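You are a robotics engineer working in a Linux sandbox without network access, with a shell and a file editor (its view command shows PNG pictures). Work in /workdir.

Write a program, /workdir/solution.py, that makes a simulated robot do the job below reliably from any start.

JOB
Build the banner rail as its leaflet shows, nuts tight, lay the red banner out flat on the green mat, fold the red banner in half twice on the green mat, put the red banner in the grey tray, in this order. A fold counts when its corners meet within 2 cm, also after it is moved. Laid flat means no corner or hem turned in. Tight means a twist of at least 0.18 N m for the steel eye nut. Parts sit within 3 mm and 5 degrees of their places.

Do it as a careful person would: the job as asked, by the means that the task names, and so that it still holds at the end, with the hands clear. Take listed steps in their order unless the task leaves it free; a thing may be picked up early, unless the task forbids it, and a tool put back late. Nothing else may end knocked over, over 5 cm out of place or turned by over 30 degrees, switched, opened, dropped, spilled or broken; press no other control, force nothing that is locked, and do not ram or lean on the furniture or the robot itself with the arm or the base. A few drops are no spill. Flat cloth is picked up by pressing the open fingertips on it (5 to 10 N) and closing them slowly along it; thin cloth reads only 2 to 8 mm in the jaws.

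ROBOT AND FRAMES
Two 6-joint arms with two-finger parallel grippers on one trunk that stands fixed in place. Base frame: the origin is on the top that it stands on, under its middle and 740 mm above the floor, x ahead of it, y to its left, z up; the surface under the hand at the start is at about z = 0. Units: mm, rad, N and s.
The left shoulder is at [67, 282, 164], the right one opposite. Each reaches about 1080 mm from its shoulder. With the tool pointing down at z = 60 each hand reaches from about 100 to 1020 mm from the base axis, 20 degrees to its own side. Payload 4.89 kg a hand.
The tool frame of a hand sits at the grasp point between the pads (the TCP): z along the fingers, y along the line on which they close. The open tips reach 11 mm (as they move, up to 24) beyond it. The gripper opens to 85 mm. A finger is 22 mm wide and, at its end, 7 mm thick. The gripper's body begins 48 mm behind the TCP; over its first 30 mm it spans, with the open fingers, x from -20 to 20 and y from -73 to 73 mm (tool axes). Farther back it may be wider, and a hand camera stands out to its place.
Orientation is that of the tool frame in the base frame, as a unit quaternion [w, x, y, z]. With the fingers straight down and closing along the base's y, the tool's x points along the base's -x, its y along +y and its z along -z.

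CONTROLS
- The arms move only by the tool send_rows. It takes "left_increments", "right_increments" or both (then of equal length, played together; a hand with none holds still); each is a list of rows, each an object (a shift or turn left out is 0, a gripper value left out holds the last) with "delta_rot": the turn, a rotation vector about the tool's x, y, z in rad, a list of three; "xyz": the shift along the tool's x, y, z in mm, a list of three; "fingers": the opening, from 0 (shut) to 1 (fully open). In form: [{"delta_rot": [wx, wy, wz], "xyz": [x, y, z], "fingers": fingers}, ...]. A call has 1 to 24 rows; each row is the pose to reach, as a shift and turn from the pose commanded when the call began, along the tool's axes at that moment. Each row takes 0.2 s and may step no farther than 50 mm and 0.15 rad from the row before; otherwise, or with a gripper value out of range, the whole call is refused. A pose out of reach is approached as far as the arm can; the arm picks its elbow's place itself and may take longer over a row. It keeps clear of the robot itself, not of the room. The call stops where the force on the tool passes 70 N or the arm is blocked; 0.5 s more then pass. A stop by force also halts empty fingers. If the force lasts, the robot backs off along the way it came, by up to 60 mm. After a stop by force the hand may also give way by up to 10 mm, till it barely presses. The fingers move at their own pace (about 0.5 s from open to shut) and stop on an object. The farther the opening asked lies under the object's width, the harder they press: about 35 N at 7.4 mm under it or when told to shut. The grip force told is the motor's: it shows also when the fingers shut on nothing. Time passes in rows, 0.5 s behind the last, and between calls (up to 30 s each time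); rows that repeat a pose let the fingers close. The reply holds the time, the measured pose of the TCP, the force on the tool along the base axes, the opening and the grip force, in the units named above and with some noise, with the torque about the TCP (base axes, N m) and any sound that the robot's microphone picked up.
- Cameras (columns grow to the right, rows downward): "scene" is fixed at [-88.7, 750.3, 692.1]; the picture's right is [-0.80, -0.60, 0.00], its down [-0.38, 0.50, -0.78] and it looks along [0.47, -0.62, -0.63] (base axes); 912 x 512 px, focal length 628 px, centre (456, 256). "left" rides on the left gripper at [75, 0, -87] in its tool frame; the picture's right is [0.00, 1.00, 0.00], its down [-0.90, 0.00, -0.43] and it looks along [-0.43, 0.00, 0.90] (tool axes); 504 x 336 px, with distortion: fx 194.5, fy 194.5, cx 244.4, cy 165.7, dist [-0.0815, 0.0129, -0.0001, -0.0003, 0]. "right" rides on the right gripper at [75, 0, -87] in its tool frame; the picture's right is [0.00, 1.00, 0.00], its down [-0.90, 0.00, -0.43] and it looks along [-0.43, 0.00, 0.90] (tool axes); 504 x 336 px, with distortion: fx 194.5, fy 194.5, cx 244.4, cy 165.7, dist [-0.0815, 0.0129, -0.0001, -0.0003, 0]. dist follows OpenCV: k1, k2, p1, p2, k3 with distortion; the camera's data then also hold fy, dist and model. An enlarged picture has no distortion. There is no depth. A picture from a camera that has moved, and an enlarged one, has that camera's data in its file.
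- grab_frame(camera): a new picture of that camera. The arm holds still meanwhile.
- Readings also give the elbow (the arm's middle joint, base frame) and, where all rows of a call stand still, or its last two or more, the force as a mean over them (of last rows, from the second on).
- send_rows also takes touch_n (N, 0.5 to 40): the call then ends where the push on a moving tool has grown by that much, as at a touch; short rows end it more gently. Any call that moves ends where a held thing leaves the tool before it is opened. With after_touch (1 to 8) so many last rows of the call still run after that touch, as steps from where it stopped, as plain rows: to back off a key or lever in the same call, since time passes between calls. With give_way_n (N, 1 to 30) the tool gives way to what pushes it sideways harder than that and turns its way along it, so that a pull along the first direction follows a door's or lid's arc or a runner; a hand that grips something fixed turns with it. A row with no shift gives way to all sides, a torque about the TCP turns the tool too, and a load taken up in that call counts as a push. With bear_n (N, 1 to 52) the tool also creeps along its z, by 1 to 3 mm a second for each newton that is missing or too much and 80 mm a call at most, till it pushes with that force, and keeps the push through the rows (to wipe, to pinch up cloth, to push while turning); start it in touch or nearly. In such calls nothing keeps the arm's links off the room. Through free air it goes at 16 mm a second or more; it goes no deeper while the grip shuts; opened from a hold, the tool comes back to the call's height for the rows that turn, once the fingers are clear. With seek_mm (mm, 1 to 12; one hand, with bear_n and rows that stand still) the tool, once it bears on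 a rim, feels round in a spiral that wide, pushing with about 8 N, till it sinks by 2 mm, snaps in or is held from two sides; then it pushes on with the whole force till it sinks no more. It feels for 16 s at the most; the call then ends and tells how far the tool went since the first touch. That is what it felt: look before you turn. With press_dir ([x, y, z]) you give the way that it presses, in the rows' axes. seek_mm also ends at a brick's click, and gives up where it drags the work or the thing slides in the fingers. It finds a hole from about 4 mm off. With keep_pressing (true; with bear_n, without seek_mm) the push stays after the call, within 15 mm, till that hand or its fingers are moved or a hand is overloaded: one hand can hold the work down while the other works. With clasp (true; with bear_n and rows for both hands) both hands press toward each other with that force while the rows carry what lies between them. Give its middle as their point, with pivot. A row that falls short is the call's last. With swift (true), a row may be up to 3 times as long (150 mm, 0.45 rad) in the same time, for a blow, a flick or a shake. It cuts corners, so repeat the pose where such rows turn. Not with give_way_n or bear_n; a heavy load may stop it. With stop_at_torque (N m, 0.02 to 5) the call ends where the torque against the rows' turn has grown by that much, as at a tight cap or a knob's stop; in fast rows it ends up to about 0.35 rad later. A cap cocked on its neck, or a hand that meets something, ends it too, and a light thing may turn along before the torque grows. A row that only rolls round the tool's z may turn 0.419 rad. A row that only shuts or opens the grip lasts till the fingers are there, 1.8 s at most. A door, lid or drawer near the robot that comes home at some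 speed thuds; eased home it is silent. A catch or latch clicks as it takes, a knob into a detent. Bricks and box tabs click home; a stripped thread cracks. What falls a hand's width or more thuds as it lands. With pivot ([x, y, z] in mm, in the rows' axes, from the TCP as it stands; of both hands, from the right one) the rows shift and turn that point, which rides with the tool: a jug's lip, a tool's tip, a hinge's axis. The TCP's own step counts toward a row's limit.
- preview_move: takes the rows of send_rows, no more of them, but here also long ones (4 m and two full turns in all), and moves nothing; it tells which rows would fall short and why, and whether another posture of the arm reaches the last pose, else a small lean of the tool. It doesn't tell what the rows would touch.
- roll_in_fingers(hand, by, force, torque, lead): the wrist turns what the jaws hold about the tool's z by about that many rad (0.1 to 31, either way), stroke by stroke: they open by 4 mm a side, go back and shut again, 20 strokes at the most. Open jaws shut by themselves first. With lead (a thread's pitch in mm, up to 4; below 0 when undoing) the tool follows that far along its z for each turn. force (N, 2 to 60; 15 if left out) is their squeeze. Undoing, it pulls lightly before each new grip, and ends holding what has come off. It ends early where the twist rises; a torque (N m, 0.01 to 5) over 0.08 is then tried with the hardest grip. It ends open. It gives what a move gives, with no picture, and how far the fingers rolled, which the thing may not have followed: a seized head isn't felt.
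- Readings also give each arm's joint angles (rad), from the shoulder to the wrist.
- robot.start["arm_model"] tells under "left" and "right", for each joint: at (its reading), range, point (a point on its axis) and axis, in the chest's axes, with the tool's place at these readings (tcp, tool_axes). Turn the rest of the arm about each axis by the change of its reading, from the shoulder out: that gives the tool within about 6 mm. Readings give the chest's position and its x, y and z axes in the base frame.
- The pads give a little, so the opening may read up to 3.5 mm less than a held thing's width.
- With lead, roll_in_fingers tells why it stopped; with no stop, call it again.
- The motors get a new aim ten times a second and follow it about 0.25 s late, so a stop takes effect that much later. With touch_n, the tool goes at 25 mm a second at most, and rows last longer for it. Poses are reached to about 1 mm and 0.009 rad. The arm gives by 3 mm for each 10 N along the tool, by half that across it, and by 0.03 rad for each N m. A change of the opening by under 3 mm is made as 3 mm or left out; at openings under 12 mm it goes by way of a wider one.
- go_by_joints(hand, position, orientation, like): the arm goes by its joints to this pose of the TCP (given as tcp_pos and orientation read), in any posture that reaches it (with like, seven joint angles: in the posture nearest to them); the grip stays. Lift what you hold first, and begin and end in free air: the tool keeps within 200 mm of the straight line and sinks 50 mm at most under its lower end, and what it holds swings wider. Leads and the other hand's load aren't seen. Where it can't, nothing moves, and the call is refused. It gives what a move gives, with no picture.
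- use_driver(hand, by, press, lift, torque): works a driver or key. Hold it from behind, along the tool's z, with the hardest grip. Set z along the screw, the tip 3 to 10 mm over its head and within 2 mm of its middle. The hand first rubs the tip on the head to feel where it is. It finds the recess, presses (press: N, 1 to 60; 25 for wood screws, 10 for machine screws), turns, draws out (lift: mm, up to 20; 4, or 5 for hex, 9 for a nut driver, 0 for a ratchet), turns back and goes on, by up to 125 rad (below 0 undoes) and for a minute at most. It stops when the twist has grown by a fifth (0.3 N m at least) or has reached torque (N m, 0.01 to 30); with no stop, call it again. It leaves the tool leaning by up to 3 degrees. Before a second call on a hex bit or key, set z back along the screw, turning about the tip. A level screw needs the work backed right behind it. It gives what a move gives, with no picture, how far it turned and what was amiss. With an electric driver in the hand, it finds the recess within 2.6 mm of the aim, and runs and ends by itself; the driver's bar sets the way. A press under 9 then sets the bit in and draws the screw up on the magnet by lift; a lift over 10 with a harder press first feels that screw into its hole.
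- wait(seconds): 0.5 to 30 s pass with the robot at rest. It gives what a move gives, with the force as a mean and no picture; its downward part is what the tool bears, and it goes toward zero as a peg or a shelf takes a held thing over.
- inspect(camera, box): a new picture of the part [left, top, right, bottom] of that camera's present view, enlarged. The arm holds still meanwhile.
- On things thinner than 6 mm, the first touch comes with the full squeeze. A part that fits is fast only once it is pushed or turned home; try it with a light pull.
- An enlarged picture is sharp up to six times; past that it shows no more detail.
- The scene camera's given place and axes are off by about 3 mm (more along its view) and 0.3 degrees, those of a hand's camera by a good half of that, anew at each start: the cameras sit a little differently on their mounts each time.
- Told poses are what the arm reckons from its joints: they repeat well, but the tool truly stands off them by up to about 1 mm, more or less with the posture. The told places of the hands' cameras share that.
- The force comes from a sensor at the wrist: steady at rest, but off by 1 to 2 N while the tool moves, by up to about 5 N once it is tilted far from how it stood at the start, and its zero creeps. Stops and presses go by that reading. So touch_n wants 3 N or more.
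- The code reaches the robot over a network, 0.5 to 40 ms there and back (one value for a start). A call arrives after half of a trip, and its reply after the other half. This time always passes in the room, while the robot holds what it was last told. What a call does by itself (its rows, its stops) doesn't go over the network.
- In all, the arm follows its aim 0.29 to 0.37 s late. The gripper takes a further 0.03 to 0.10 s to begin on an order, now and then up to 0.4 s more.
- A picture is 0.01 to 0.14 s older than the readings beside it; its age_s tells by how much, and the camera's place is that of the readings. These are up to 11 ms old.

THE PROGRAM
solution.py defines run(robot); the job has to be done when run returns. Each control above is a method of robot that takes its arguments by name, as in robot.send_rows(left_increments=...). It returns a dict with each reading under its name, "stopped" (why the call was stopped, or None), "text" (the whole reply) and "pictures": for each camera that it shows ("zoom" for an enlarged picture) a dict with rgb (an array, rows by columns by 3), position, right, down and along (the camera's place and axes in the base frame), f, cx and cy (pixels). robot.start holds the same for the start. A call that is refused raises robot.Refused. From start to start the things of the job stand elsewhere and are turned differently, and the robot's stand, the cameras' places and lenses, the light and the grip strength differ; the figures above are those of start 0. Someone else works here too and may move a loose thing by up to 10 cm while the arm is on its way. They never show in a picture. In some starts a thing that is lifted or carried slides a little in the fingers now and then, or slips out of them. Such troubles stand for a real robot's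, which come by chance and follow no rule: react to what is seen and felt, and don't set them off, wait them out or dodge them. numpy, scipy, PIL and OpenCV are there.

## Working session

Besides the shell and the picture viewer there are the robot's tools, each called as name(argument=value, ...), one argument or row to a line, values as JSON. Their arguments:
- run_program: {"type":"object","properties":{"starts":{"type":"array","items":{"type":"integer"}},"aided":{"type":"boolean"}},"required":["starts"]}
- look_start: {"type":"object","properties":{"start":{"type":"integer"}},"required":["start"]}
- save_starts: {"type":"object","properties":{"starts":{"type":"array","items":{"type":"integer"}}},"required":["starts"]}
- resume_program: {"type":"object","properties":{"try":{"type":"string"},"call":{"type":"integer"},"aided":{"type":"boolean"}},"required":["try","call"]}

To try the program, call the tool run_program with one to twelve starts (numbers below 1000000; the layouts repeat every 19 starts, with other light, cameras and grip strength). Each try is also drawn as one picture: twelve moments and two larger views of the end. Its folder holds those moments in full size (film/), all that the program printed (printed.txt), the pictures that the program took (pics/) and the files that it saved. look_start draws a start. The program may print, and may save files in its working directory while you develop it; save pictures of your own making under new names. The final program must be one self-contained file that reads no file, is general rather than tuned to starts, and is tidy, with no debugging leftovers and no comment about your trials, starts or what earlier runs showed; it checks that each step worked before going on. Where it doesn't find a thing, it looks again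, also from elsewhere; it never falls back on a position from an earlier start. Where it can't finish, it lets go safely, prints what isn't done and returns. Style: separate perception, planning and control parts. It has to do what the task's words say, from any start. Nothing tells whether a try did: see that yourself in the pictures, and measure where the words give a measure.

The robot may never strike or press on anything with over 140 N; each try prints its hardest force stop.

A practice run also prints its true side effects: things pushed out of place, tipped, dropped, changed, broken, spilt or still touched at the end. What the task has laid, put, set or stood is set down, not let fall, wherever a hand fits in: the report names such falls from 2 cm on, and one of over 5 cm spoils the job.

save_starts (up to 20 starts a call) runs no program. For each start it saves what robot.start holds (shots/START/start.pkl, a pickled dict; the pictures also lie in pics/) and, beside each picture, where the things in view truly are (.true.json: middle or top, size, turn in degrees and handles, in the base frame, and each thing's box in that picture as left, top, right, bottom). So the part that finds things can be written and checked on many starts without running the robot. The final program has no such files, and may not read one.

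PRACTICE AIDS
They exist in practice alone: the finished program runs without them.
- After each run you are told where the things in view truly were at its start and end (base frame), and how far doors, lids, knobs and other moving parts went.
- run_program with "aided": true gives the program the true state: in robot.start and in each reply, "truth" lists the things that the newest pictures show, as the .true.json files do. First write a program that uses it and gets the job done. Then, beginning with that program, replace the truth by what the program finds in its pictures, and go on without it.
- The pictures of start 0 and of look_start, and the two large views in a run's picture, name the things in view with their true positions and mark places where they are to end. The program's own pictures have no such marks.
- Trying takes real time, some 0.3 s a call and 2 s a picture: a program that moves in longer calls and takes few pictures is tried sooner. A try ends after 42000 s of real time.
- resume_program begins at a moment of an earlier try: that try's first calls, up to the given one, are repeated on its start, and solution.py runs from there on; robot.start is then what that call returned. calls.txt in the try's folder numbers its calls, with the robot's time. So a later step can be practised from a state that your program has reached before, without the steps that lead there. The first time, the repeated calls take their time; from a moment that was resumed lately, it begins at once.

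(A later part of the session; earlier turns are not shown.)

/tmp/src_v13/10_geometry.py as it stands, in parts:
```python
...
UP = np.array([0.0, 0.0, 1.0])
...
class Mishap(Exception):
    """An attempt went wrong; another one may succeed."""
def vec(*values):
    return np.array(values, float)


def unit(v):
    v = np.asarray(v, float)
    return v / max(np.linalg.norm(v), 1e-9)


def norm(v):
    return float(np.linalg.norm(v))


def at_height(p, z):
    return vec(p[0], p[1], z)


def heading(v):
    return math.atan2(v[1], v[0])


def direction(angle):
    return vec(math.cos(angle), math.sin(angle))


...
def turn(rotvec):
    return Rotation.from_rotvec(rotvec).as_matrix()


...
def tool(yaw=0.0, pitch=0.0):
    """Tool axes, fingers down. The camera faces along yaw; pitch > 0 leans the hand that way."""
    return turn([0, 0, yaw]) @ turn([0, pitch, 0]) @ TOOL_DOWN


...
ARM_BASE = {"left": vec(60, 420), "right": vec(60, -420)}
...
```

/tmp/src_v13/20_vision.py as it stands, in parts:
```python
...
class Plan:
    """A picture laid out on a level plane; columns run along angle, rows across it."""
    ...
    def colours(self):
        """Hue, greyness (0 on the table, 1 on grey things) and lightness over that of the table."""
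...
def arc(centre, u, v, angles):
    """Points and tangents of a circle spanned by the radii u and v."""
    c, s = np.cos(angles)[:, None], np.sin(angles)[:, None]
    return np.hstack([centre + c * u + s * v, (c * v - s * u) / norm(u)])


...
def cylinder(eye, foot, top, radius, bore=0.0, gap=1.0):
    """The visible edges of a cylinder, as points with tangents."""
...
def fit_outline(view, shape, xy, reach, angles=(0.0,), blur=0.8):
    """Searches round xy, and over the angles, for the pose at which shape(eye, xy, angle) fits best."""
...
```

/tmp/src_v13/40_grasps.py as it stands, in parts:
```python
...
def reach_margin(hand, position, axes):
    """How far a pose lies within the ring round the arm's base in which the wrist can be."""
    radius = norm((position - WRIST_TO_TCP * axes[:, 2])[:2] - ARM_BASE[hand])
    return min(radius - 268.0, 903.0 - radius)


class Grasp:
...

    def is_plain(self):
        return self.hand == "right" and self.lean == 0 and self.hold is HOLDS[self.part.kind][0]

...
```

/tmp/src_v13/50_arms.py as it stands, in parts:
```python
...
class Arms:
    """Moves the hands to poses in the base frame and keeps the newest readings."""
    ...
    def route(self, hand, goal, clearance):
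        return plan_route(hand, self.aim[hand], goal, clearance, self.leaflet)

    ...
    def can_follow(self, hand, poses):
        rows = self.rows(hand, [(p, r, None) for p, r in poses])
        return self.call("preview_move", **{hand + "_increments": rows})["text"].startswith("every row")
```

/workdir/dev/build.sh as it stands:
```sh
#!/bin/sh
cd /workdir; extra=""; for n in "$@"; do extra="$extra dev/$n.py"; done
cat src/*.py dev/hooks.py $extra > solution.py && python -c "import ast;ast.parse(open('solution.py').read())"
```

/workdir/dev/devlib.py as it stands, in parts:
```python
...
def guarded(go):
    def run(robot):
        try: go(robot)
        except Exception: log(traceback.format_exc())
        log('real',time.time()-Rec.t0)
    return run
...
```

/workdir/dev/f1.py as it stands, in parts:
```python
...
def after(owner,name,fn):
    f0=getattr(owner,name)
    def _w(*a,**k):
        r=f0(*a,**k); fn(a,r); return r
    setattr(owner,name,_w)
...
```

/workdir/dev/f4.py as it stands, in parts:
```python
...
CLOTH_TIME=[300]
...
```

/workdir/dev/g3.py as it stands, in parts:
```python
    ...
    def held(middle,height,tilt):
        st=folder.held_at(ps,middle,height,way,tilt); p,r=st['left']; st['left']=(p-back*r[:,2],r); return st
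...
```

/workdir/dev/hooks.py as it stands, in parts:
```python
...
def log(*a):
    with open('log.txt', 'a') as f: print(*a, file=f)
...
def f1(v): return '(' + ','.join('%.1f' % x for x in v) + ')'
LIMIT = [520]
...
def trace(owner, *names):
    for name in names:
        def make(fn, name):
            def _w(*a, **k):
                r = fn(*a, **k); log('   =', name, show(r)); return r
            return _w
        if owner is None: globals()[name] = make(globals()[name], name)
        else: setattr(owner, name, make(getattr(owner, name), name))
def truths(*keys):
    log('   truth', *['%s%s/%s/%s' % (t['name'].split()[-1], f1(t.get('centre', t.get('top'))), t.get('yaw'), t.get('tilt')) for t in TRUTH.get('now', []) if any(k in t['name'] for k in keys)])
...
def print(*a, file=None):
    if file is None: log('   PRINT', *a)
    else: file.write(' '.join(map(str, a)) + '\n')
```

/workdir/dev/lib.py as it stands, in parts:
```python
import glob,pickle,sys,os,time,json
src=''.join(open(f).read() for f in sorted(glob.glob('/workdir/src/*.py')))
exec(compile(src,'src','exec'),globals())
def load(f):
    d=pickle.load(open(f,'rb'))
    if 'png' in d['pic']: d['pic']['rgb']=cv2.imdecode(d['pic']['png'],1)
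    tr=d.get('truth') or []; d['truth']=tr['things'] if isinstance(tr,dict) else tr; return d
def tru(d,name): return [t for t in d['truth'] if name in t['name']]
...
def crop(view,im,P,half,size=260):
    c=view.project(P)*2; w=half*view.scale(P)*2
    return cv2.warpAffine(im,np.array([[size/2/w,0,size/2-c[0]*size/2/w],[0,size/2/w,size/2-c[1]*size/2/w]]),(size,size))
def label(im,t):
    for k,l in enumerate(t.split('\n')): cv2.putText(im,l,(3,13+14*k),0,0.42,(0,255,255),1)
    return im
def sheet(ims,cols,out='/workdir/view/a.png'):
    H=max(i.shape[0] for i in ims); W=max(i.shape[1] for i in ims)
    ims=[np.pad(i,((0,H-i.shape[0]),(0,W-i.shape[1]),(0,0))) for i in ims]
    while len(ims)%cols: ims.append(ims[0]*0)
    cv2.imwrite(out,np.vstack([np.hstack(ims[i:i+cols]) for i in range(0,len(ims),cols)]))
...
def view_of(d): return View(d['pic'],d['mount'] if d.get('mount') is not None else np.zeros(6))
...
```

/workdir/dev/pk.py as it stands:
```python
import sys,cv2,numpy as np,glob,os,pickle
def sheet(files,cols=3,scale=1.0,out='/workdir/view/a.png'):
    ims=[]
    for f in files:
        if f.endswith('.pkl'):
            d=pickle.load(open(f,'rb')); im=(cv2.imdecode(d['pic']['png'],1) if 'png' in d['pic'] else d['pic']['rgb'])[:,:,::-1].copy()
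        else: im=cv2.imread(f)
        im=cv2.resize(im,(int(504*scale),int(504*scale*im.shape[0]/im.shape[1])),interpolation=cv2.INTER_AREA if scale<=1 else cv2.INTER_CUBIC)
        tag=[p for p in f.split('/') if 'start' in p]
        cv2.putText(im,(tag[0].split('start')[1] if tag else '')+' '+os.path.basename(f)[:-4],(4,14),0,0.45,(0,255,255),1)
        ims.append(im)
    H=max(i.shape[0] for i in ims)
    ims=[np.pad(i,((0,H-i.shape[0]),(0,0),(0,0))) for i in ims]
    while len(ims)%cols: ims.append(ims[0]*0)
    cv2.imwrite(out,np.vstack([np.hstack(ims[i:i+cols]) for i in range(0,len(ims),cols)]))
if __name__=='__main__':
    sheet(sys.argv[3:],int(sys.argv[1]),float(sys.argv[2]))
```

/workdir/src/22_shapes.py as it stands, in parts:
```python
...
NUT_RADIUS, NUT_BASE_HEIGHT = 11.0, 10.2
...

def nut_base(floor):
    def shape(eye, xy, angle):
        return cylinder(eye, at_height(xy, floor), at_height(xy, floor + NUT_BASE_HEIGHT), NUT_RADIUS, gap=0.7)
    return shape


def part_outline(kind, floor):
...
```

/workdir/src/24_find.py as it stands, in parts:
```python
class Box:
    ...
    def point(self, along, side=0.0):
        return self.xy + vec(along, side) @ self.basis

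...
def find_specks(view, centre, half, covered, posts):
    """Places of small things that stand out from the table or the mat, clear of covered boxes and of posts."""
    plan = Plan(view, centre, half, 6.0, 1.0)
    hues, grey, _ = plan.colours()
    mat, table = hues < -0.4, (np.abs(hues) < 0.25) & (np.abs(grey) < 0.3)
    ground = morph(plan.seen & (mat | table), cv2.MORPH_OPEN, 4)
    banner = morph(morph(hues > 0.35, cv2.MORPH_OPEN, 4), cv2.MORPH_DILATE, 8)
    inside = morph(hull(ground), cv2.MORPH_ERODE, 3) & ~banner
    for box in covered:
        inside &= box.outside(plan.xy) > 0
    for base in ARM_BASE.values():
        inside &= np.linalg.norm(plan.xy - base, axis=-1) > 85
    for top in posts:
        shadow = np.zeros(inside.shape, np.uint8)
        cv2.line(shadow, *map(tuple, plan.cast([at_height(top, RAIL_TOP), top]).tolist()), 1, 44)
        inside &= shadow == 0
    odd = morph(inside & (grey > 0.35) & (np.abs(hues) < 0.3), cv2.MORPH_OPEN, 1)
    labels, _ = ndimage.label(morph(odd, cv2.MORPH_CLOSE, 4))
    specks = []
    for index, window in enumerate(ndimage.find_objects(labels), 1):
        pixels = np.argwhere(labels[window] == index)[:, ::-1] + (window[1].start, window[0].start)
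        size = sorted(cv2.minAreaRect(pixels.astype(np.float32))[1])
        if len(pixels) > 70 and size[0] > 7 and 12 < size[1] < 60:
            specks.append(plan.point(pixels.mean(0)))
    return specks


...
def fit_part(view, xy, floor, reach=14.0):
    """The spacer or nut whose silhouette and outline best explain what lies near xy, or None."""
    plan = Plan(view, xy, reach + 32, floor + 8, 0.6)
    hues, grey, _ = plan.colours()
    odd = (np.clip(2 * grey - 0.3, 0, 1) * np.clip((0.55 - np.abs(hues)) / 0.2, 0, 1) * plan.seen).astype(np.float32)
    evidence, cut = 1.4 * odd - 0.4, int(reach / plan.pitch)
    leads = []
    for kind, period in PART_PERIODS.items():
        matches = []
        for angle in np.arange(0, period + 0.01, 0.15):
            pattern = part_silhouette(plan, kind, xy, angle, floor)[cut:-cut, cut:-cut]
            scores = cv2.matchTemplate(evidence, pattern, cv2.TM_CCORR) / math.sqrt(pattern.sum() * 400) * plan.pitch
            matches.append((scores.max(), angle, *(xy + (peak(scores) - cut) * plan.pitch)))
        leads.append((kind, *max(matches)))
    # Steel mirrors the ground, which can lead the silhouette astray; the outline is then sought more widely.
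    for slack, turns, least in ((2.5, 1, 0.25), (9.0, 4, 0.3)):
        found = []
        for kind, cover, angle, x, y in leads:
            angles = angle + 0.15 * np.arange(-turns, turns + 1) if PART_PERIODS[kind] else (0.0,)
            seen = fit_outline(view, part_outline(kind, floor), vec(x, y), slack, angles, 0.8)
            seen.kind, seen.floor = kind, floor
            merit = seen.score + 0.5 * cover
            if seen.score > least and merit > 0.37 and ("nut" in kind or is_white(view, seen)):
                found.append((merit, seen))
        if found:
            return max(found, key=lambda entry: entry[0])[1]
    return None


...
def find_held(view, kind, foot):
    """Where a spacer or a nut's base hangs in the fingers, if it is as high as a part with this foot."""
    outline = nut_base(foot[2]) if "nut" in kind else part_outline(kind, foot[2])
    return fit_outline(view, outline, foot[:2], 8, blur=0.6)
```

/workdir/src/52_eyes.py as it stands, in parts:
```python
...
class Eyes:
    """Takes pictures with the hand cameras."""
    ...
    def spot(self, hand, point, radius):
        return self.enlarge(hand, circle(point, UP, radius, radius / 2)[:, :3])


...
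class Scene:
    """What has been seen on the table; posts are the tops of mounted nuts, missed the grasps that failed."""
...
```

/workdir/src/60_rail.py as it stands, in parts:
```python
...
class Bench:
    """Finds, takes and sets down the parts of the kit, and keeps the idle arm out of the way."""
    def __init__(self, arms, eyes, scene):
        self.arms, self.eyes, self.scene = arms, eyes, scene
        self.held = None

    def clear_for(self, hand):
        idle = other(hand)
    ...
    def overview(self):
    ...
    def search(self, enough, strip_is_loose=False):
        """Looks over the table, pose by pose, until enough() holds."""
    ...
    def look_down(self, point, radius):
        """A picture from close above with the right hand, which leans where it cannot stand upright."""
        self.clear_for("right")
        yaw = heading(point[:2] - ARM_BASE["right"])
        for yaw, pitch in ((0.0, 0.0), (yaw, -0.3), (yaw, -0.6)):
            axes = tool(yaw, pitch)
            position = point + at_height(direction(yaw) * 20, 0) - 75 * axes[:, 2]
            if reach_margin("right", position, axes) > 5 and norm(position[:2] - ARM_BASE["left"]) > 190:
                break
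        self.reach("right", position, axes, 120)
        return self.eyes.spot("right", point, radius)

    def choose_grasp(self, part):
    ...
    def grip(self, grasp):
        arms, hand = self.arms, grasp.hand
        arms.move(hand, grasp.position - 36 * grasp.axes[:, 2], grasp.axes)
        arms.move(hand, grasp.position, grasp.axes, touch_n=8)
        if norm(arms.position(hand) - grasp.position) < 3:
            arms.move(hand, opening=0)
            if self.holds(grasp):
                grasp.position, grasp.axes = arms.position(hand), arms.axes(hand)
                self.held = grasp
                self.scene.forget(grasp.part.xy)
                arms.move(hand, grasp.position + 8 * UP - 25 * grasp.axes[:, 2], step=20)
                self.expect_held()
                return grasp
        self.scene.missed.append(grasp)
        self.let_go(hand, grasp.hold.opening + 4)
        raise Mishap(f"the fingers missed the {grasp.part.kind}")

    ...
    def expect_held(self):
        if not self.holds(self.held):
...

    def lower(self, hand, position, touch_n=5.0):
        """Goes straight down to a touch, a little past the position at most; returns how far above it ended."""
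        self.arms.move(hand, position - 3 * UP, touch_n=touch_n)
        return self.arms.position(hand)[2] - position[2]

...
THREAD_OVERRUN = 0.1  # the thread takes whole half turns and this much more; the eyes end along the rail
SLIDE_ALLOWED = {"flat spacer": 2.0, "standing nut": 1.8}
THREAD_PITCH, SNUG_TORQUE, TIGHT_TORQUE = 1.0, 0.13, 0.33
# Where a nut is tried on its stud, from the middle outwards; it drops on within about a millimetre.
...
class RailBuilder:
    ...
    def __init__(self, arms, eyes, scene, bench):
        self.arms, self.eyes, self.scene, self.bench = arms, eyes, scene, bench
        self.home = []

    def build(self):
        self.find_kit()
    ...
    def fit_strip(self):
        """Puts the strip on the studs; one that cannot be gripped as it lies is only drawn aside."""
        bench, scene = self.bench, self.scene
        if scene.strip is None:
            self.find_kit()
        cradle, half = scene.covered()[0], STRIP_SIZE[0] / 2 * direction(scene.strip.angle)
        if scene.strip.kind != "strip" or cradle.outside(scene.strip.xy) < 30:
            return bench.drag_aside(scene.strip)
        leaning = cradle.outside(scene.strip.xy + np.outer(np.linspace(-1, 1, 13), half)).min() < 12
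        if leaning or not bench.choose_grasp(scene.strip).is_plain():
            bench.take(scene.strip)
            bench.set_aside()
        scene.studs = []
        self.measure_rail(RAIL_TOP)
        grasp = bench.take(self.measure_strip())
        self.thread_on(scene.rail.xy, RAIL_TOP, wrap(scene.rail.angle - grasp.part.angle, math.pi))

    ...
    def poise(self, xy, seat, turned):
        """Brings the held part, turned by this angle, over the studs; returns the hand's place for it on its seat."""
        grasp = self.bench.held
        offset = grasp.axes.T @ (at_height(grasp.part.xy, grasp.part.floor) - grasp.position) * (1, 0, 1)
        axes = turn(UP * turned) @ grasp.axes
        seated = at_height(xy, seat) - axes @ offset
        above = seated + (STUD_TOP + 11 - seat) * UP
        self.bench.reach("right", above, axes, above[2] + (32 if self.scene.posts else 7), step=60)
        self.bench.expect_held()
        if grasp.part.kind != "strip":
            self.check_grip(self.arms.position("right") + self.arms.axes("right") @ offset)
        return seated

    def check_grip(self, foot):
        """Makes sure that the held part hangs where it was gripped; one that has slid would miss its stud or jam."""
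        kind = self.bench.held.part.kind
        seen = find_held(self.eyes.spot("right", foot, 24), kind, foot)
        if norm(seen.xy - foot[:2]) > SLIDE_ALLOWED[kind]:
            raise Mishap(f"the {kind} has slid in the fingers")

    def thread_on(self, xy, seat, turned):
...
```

View /workdir/view/a.png

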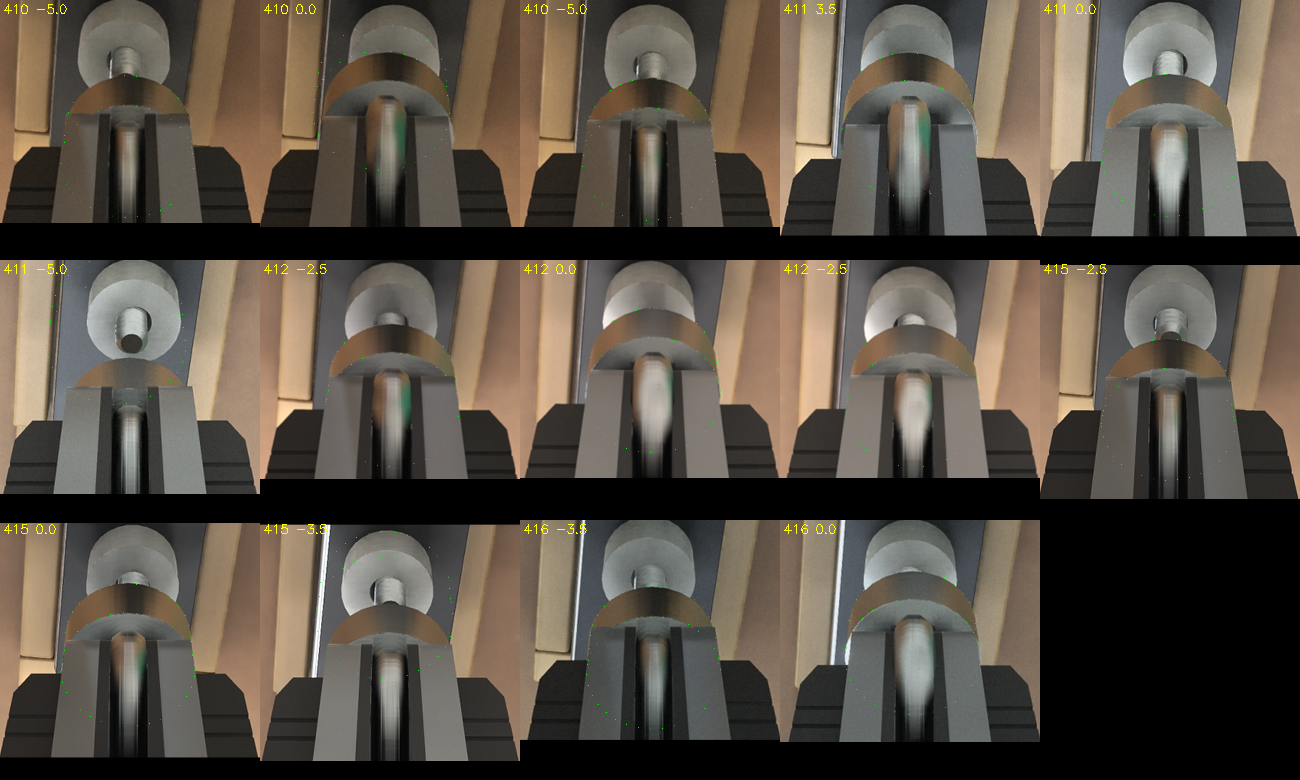

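```bash
cd /workdir && cat > dev/th2.py <<'E'
import sys; sys.path.insert(0,'/workdir/dev')
from lib import *
def front(floor,span):
    def shape(eye,xy,angle):
        f=at_height(unit(eye[:2]-xy)*NUT_RADIUS,0); s=np.cross(UP,f)
        return np.vstack([arc(at_height(xy,floor+h),f,s,np.linspace(-w,w,30)) for h,w in zip((0,NUT_BASE_HEIGHT),span)])
    return shape
for R in sorted(glob.glob('/workdir/runs/%s_start*'%sys.argv[1])):
    n=0
    for h in sorted(glob.glob(R+'/held_*.dat')):
        H=pickle.load(open(h,'rb'))
        if 'nut' not in H['kind']: continue
        n+=1
        if n>5: break
        d=load(glob.glob(R+'/%s_*.pkl'%h[-7:-4])[0]); v=view_of(d); foot=H['foot']; ax=H['axes']
        o=[]
        for span in ((1.3,1.3),(1.4,0.9),(1.0,1.0)):
            s=fit_outline(v,front(foot[2],span),foot[:2],7,blur=0.6)
            o.append('%s %.2f'%((s.xy-foot[:2])@ax[:2,:2]+(H['dx'],0),s.score))
        print(R[-3:],'%4.1f'%-H['dx'],*o)
E
python dev/th2.py 098
cat > dev/tf.py <<'E'
import sys,re; sys.path.insert(0,'/workdir/dev')
from lib import *
ims=[]; good=[]
for R in sorted(sum([glob.glob('/workdir/runs/%s_start*'%n) for n in sys.argv[1:]],[])):
    L=open(R+'/log.txt').read().splitlines(); pic=None
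    for l in L:
        m=re.search(r'pic (\S+)',l)
        if m: pic=m.group(1)
        m=re.search(r'fit_part \[(\w+ \w+) \(([-\d.]+),([-\d.]+)\)',l)
        if not m: continue
        xy=vec(float(m.group(2)),float(m.group(3))); d=load(R+'/'+pic+'.pkl'); v=view_of(d)
        real=any(norm(np.array(t['centre'][:2])-xy)<14 for t in tru(d,'nut')+tru(d,'spacer'))
        plan=Plan(v,xy,46,8,0.6); hues,grey,_=plan.colours(); r=np.linalg.norm(plan.xy-xy,axis=-1); ring=plan.seen&(r>12)&(r<30)
        red=(hues[ring]>0.3).mean() if ring.any() else -1
        if real: good.append(red)
        else:
            print(R[-7:],pic,m.group(1),xy,'red %.2f'%red)
            ims.append(label(crop(v,cv2.resize(v.rgb[:,:,::-1],None,fx=2,fy=2),at_height(xy,8),35,160),'%s %.2f'%(R[-3:],red)))
print(len(good),np.sort(good)[-8:]); sheet(ims[:32],8)
E
timeout 500 python dev/tf.py 098 090 089 088 | cut -c1-80 | tail -45
```

```text
407 -3.5 [-0.64 -1.21] 0.37 [-0.61 -1.16] 0.42 [-0.66 -1.14] 0.41
407  0.0 [-0.6  -1.18] 0.54 [-0.62 -0.97] 0.61 [-0.62 -0.97] 0.62
407  3.5 [-0.15 -1.11] 0.63 [-0.15 -1.05] 0.65 [-0.18 -0.99] 0.67
407  0.0 [-1.01 -1.03] 0.54 [-1.   -1.15] 0.62 [-0.99 -1.03] 0.60
408 -2.5 [1.22 0.94] 0.46 [1.21 0.8 ] 0.50 [1.19 0.83] 0.50
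408  0.0 [0.56 0.41] 0.55 [0.54 0.38] 0.57 [0.56 0.45] 0.58
409  0.0 [1.72 0.17] 0.60 [1.68 0.1 ] 0.64 [1.67 0.18] 0.66
409  0.0 [ 1.61 -0.04] 0.55 [ 1.6  -0.08] 0.58 [1.54 0.04] 0.58
410 -5.0 [ 1.91 -0.33] 0.42 [ 1.92 -0.37] 0.44 [ 1.9  -0.41] 0.45
410  0.0 [ 1.27 -0.59] 0.60 [ 1.28 -0.58] 0.62 [ 1.28 -0.66] 0.64
410 -5.0 [ 1.3  -0.18] 0.45 [ 1.36 -0.3 ] 0.49 [ 1.34 -0.2 ] 0.51
410  0.0 [ 1.49 -0.2 ] 0.57 [ 1.53 -0.23] 0.59 [ 1.51 -0.21] 0.62
410  0.0 [ 1.62 -0.36] 0.54 [ 1.65 -0.25] 0.55 [ 1.61 -0.25] 0.57
411  3.5 [-2.24 -0.27] 0.58 [-2.27 -0.33] 0.60 [-2.29 -0.29] 0.63
411  0.0 [-2.84 -0.27] 0.52 [-2.86 -0.24] 0.57 [-2.85 -0.22] 0.56
411 -5.0 [-2.31 -0.43] 0.27 [ 3.12 -0.21] 0.30 [-2.37 -0.15] 0.32
411  0.0 [-2.69 -0.11] 0.52 [-2.7  -0.18] 0.57 [-2.73 -0.24] 0.55
411  0.0 [-2.96 -0.32] 0.52 [-2.91 -0.36] 0.56 [-2.94 -0.28] 0.55
412 -2.5 [1.65 0.14] 0.49 [1.68 0.2 ] 0.55 [1.62 0.16] 0.53
412  0.0 [2.04 0.47] 0.51 [2.02 0.4 ] 0.54 [2.02 0.5 ] 0.54
412 -2.5 [1.58 0.71] 0.46 [1.61 0.55] 0.50 [1.61 0.6 ] 0.49
413  0.0 [0.99 0.79] 0.60 [0.96 0.83] 0.63 [0.96 0.79] 0.65
413  0.0 [0.66 0.5 ] 0.58 [0.66 0.41] 0.62 [0.63 0.45] 0.63
414  2.5 [-0.18  0.78] 0.60 [-0.17  0.85] 0.60 [-0.17  0.82] 0.62
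414  0.0 [0.28 0.85] 0.55 [0.24 0.78] 0.57 [0.25 0.8 ] 0.59
414 -2.5 [-0.25  0.71] 0.42 [-0.18  0.91] 0.48 [-0.22  0.75] 0.46
414  0.0 [0.27 0.73] 0.54 [0.24 0.74] 0.56 [0.24 0.85] 0.58
415 -2.5 [-1.22 -0.56] 0.41 [-1.21 -0.56] 0.46 [-1.28 -0.57] 0.47
415  0.0 [-0.85 -0.42] 0.55 [-0.85 -0.47] 0.59 [-0.84 -0.43] 0.60
415 -3.5 [-1.09 -0.29] 0.42 [-1.1  -0.29] 0.47 [-1.14 -0.25] 0.47
415  0.0 [-1.45 -0.59] 0.56 [-1.45 -0.42] 0.61 [-1.46 -0.42] 0.63
416 -3.5 [2.12 0.3 ] 0.45 [2.16 0.2 ] 0.49 [2.15 0.26] 0.50
416  0.0 [1.6  0.29] 0.56 [1.58 0.25] 0.59 [1.55 0.29] 0.62
417  0.0 [-0.92  0.81] 0.60 [-0.96  0.75] 0.67 [-0.95  0.79] 0.66
417  0.0 [-0.7  0.5] 0.59 [-0.7   0.54] 0.66 [-0.74  0.54] 0.67
tart378 040_check_from_hover flat spacer [365.1 121.9] red 0.00
tart384 034_check_from_hover standing nut [256.2  72.9] red 0.00
tart396 070_search tipped spacer [ 237.5 -135.7] red 0.45
tart397 038_check_from_hover flat spacer [367.6 121.5] red 0.00
tart413 011_search flat spacer [ 405.8 -127.1] red 0.75
tart413 038_search flat spacer [ 404.9 -128.7] red 0.74
tart413 039_check_from_hover tipped spacer [ 403.6 -141. ] red 0.69
tart413 040_check_from_hover tipped spacer [ 400.2 -155.5] red 0.63
tart413 041_check_from_hover tipped spacer [ 400. -156.] red 0.64
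tart413 049_check_from_hover tipped spacer [ 412. -149.] red 0.63
tart413 050_check_from_hover tipped spacer [ 416.  -137.1] red 0.70
tart413 051_check_from_hover tipped spacer [ 417.5 -136. ] red 0.71
tart413 061_search flat spacer [ 420.2 -121.6] red 0.76
tart413 062_check_from_hover lying nut [ 414.8 -110.4] red 0.69
tart413 063_check_from_hover lying nut [ 411.9 -115.7] red 0.70
tart413 064_check_from_hover tipped spacer [ 416.5 -113.1] red 0.71
tart413 066_check_from_hover tipped spacer [ 406.1 -101.6] red 0.68
tart413 067_check_from_hover standing nut [407.8 -96.9] red 0.77
tart413 068_check_from_hover tipped spacer [406.9 -92.2] red 0.80
tart413 070_check_from_hover standing nut [405.7 -96.3] red 0.82
tart413 071_check_from_hover tipped spacer [406.  -96.7] red 0.80
tart413 072_check_from_hover standing nut [405.1 -96.5] red 0.81
tart413 093_check_from_hover standing nut [319.   71.7] red 0.00
tart417 048_check_from_hover standing nut [347.2 134.1] red 0.00
681 [0. 0. 0. 0. 0. 0. 0. 0.]
```

View /workdir/view/a.png

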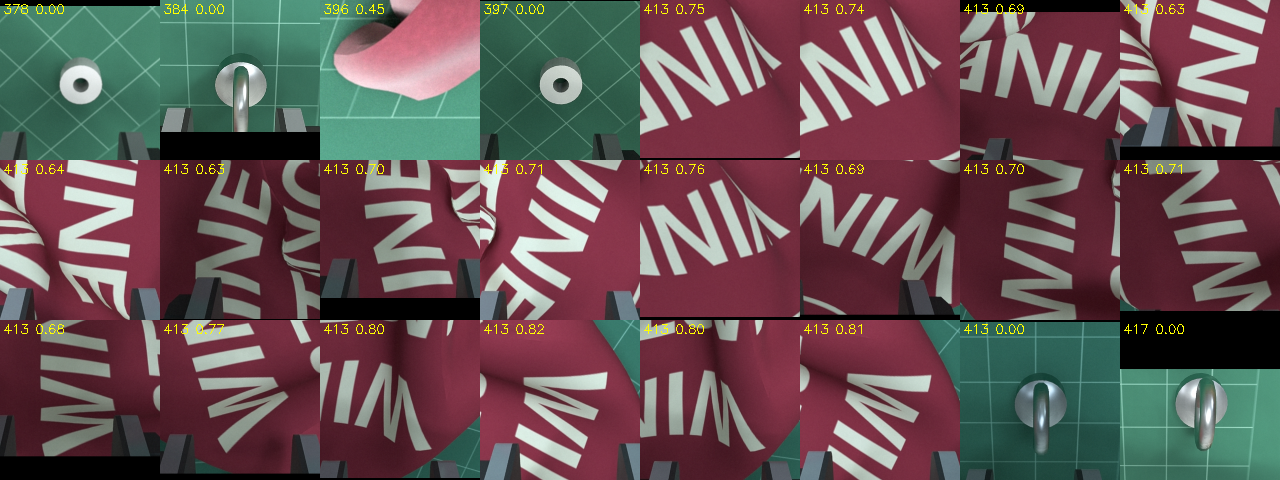

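```bash
cd /workdir && python - <<'E'
def sub(p,*pairs):
    p='/workdir/src/'+p; s=open(p).read()
    for a,b in pairs:
        assert s.count(a)==1,(p,a,s.count(a)); s=s.replace(a,b)
    open(p,'w').write(s)
sub('22_shapes.py',('''def nut_base(floor):
    def shape(eye, xy, angle):
        return cylinder(eye, at_height(xy, floor), at_height(xy, floor + NUT_BASE_HEIGHT), NUT_RADIUS, gap=0.7)
''','''def nut_front(floor):
    """The rims of an upright nut's base, as far as they show past the fingers that hold its eye."""
    def shape(eye, xy, angle):
        front = at_height(unit(eye[:2] - xy) * NUT_RADIUS, 0)
        return np.vstack([arc(at_height(xy, z), front, np.cross(UP, front), np.linspace(-1, 1, 30))
                          for z in (floor, floor + NUT_BASE_HEIGHT)])
'''))
sub('24_find.py',('''    outline = nut_base(foot[2]) if "nut" in kind else part_outline(kind, foot[2])
    return fit_outline(view, outline, foot[:2], 8, blur=0.6)
''','''    outline = nut_front(foot[2]) if "nut" in kind else part_outline(kind, foot[2])
    return fit_outline(view, outline, foot[:2], 7, blur=0.6).xy
'''),('''    hues, grey, _ = plan.colours()
    odd = (np.clip(2 * grey''','''    hues, grey, _ = plan.colours()
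    around = plan.seen & (np.abs(np.linalg.norm(plan.xy - xy, axis=-1) - 21) < 9)
    if (hues[around] > 0.3).sum() > 0.4 * around.sum():
        return None
    odd = (np.clip(2 * grey'''),('''best explain what lies near xy, or None."""''','''best explain what lies near xy; None amid the banner's lettering too."""'''))
s=open('/workdir/src/24_find.py').read()
s=s.replace('''"""The spacer or nut whose silhouette and outline best explain what lies near xy; None amid the banner's lettering too."""''','''"""The spacer or nut that best explains what lies near xy; None for other things, such as the banner's lettering."""''')
open('/workdir/src/24_find.py','w').write(s)
sub('40_grasps.py',('''    def is_plain(self):''','''    def foot_in_hand(self):
        """Where the foot of the gripped part lies, in the hand's axes."""
        return self.axes.T @ (at_height(self.part.xy, self.part.floor) - self.position) * (1, 0, 1)

    def is_plain(self):'''))
sub('60_rail.py',
('''        self.held = None

    def clear_for''','''        self.held = self.first_sight = None

    def clear_for'''),
('''                self.held = grasp
                self.scene.forget''','''                self.held = grasp
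                self.first_sight = self.sight_held()
                self.scene.forget'''),
('''    def lower(self, hand''','''    def sight_held(self):
        """Where the camera sees an upright spacer or nut in the right hand, in the hand's axes."""
        grasp, axes = self.held, self.arms.axes("right")
        if not grasp.is_plain() or grasp.part.kind not in ("flat spacer", "standing nut"):
            return np.zeros(2)
        foot = self.arms.position("right") + axes @ grasp.foot_in_hand()
        return (find_held(self.eyes.spot("right", foot, 24), grasp.part.kind, foot) - foot[:2]) @ axes[:2, :2]

    def expect_unmoved(self):
        """A part that has slid in the fingers would miss its stud, or catch it askew."""
        self.expect_held()
        if norm(self.sight_held() - self.first_sight) > 1.5:
            raise Mishap(f"the {self.held.part.kind} has slid in the fingers")

    def lower(self, hand'''),
('''        offset = grasp.axes.T @ (at_height(grasp.part.xy, grasp.part.floor) - grasp.position) * (1, 0, 1)
        axes = turn(UP * turned) @ grasp.axes
        seated = at_height(xy, seat) - axes @ offset
''','''        axes = turn(UP * turned) @ grasp.axes
        seated = at_height(xy, seat) - axes @ grasp.foot_in_hand()
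'''),
('''        self.bench.expect_held()
        if grasp.part.kind != "strip":
            self.check_grip(self.arms.position("right") + self.arms.axes("right") @ offset)
        return seated

    def check_grip(self, foot):
        """Makes sure that the held part hangs where it was gripped; one that has slid would miss its stud or jam."""
        kind = self.bench.held.part.kind
        seen = find_held(self.eyes.spot("right", foot, 24), kind, foot)
        if norm(seen.xy - foot[:2]) > SLIDE_ALLOWED[kind]:
            raise Mishap(f"the {kind} has slid in the fingers")
''','''        self.bench.expect_unmoved()
        return seated
'''),
('''SLIDE_ALLOWED = {"flat spacer": 2.0, "standing nut": 1.8}
''',''),
('''        yaw = heading(point[:2] - ARM_BASE["right"])
        for yaw, pitch in ((0.0, 0.0), (yaw, -0.3), (yaw, -0.6)):
            axes = tool(yaw, pitch)
            position = point + at_height(direction(yaw) * 20, 0) - 75 * axes[:, 2]
            if reach_margin("right", position, axes) > 5 and norm(position[:2] - ARM_BASE["left"]) > 190:
                break
''','''        outward, to_other_arm = heading(point[:2] - ARM_BASE["right"]), heading(ARM_BASE["left"] - point[:2])
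        for yaw, pitch in ((0.0, 0.0), (outward, -0.3), (outward, -0.6), (to_other_arm, -0.3), (to_other_arm, -0.6)):
            axes = tool(yaw, pitch)
            position = point + at_height(direction(yaw) * 20, 0) - 75 * axes[:, 2]
            if reach_margin("right", position, axes) > 5 and (
                    norm(position[:2] - ARM_BASE["left"]) > 190
                    or pitch < 0 and self.arms.can_follow("right", self.arms.route("right", (position, axes), 120)[1:])):
                break
'''),
('''        self.home = []

''','''        self.home, self.strip_tries = [], 0

'''),
('''        if leaning or not bench.choose_grasp(scene.strip).is_plain():''','''        self.strip_tries += 1
        if leaning or self.strip_tries % 4 == 0 or not bench.choose_grasp(scene.strip).is_plain():'''),
)
E
awk 'length>130' src/*.py
cat > dev/n4.py <<'E'
# rail only, with misplaced spacers
CLOTH_TIME[0]=0; LIMIT[0]=900
trace(RailBuilder,'feel_strip','seat_rail','has_spacer'); trace(None,'find_spacer')
def _sight(a,r):
    b=a[0]
    if r.any(): log('   = SIGHT',b.held.part.kind,f1(r)); truths('nut','spacer')
after(Bench,'sight_held',_sight)
E
cat > dev/n5.py <<'E'
# look poses for strip ends near the left base
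def go(robot):
    arms=Arms(robot); eyes=Eyes(arms); scene=Scene(); bench=Bench(arms,eyes,scene); bench.overview()
    for x,y in ((189,419),(178,347),(159,322),(188,332),(136,245),(170,400),(150,480),(130,330),(200,480),(100,290)):
        try:
            v=bench.look_down(vec(x,y,9),43); log('   = LOOK',x,y,'ok',f1(arms.position('right')),f1(arms.axes('right')[:,2]))
        except Mishap as m: log('   = LOOK',x,y,m)
        bench.look_down(vec(400,330,9),43)
run=guarded(go)
E
dev/build.sh f2 v4 v6 f4 n5
```

```text
(no output)
```

run_program(
  starts=[406],
  aided=true,
)

```text
start 406: the program ran to its end; ended at 57 s after 63 calls; force stops 0; side effects: none; picture: runs/099_start406/film.png
truly, at the start (base frame, mm): black clamp strip middle [291.0, 327.0, 5.0], turned -10.0 degrees; white nylon spacer middle [506.0, 321.0, 5.0], turned -42.0 degrees; white nylon spacer middle [386.0, 446.0, 5.0], turned -62.0 degrees; steel eye nut middle [317.0, 457.0, 8.0], turned -10.0 degrees; steel eye nut middle [453.0, 474.0, 8.0], turned 43.0 degrees; red banner middle [330.0, -58.0, 24.0], its own corners [[265.0, -158.0, 4.0], [351.0, -159.0, 4.0], [498.0, -65.0, 10.0], [323.0, 27.0, 30.0]], 23% lying open; green mat top [372.0, -100.0, 3.0], turned -90.0 degrees; grey tray top [389.0, -511.0, 4.0], turned -88.0 degrees; banner rail leaflet middle [644.0, 200.0, 133.0], turned -90.0 degrees
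truly, at the end (base frame, mm): black clamp strip middle [291.0, 327.0, 5.0], turned -10.0 degrees; white nylon spacer middle [506.0, 321.0, 5.0], turned -42.0 degrees; white nylon spacer middle [386.0, 446.0, 5.0], turned -62.0 degrees; steel eye nut middle [317.0, 457.0, 8.0], turned -10.0 degrees; steel eye nut middle [453.0, 474.0, 8.0], turned 43.0 degrees; red banner middle [330.0, -58.0, 24.0], its own corners [[265.0, -158.0, 4.0], [351.0, -159.0, 4.0], [498.0, -65.0, 10.0], [323.0, 27.0, 30.0]], 23% lying open; green mat top [372.0, -100.0, 3.0], turned -90.0 degrees; grey tray top [389.0, -511.0, 4.0], turned -88.0 degrees; banner rail middle [372.0, 235.0, 29.0], turned 0.0 degrees; banner rail leaflet middle [644.0, 200.0, 133.0], turned -90.0 degrees
```

```bash
cd /workdir && R=$(ls -d runs/*_start406 | tail -1); grep -h "LOOK\| no \|STOP\|Error" $R/log.txt | cut -c1-170; python dev/pk.py 5 0.5 $(ls $R/*look_down*.pkl | awk 'NR%2==1')
```

```text
5   no can_follow<look_down right hand would fall short: row 14 (row 14: the arm would meet the other arm; short by 36.0 mm and 0.0 rad; n
6   no can_follow<look_down right hand would fall short: row 14 (row 14: the arm would meet the robot's body; short by 25.0 mm and 0.0 rad
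7   no can_follow<look_down right hand would fall short: row 14 (row 14: the arm would meet the other arm; short by 10.0 mm and 0.0 rad; n
8   no can_follow<look_down right hand would fall short: row 13 (row 13: joint 3 at its end (1 is at the shoulder); short by 11.0 mm and 0
   = LOOK 189 419 ok (211.2,418.2,69.7) (-0.6,0.0,-0.8)
13   no can_follow<look_down right hand would fall short: row 14 (row 14: the arm would meet the robot's body; short by 9.0 mm and 0.0 rad;
14   no can_follow<look_down right hand would fall short: row 14 (row 14: the arm would meet the robot's body; short by 6.0 mm and 0.0 rad;
   = LOOK 178 347 ok (180.2,345.4,81.0) (-0.2,0.2,-1.0)
20   no can_follow<look_down right hand would fall short: row 14 (row 14: the arm would meet the robot's body; short by 8.0 mm and 0.0 rad;
   = LOOK 159 322 ok (155.5,299.5,70.4) (0.1,0.6,-0.8)
   = LOOK 188 332 ok (187.6,329.6,79.9) (0.1,0.3,-1.0)
   = LOOK 136 245 ok (155.5,245.1,84.2) (0.0,0.0,-1.0)
35   no can_follow<look_down right hand would fall short: row 14 (row 14: the arm would meet the other arm; short by 47.0 mm and 0.0 rad; n
36   no can_follow<look_down right hand would fall short: row 14 (row 14: the arm would meet the robot's body; short by 33.0 mm and 0.0 rad
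37   no can_follow<look_down right hand would fall short: row 14 (row 14: the arm would meet the other arm; short by 4.0 mm and 0.0 rad; no
   = LOOK 170 400 ok (192.3,396.6,70.9) (-0.6,0.1,-0.8)
43   no can_follow<look_down right hand would fall short: row 11, 12, 13, 14 (row 11: the arm would meet the other arm; short by 16.0 mm an
44   no can_follow<look_down right hand would fall short: row 12, 13, 14 (row 12: the arm would meet the other arm; short by 5.0 mm and 0.0
   = LOOK 150 480 the right hand did not get where it was sent
48   no can_follow<look_down right hand would fall short: row 14 (row 14: the arm would meet the robot's body; short by 15.0 mm and 0.0 rad
   = LOOK 130 330 ok (127.8,307.2,71.2) (0.0,0.6,-0.8)
54   no can_follow<look_down right hand would fall short: row 12, 13, 14 (row 12: the arm would meet the other arm; short by 8.0 mm and 0.0
55   no can_follow<look_down right hand would fall short: row 14 (row 14: the arm would meet the other arm; short by 93.0 mm and 0.0 rad; n
   = LOOK 200 480 the right hand did not get where it was sent
   = LOOK 100 290 ok (99.7,287.3,81.5) (0.0,0.3,-1.0)
```

View /workdir/view/a.png

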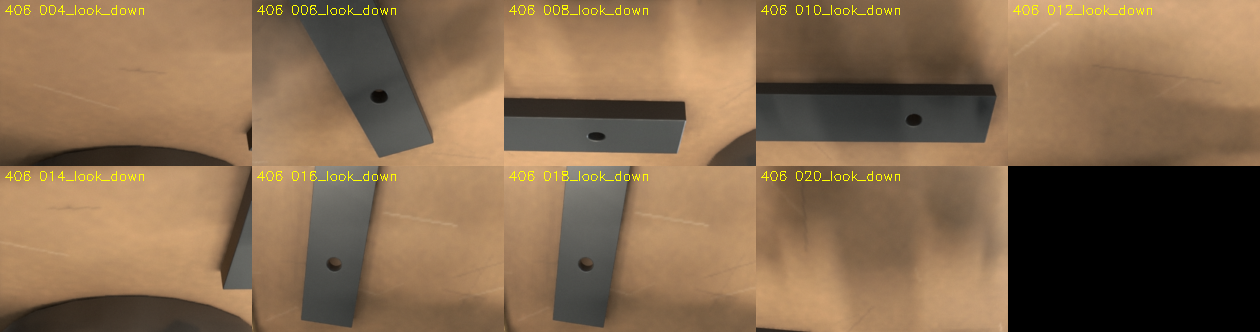

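```bash
cd /workdir && dev/build.sh f2 v4 v6 f4 n4
```

```text
(no output)
```

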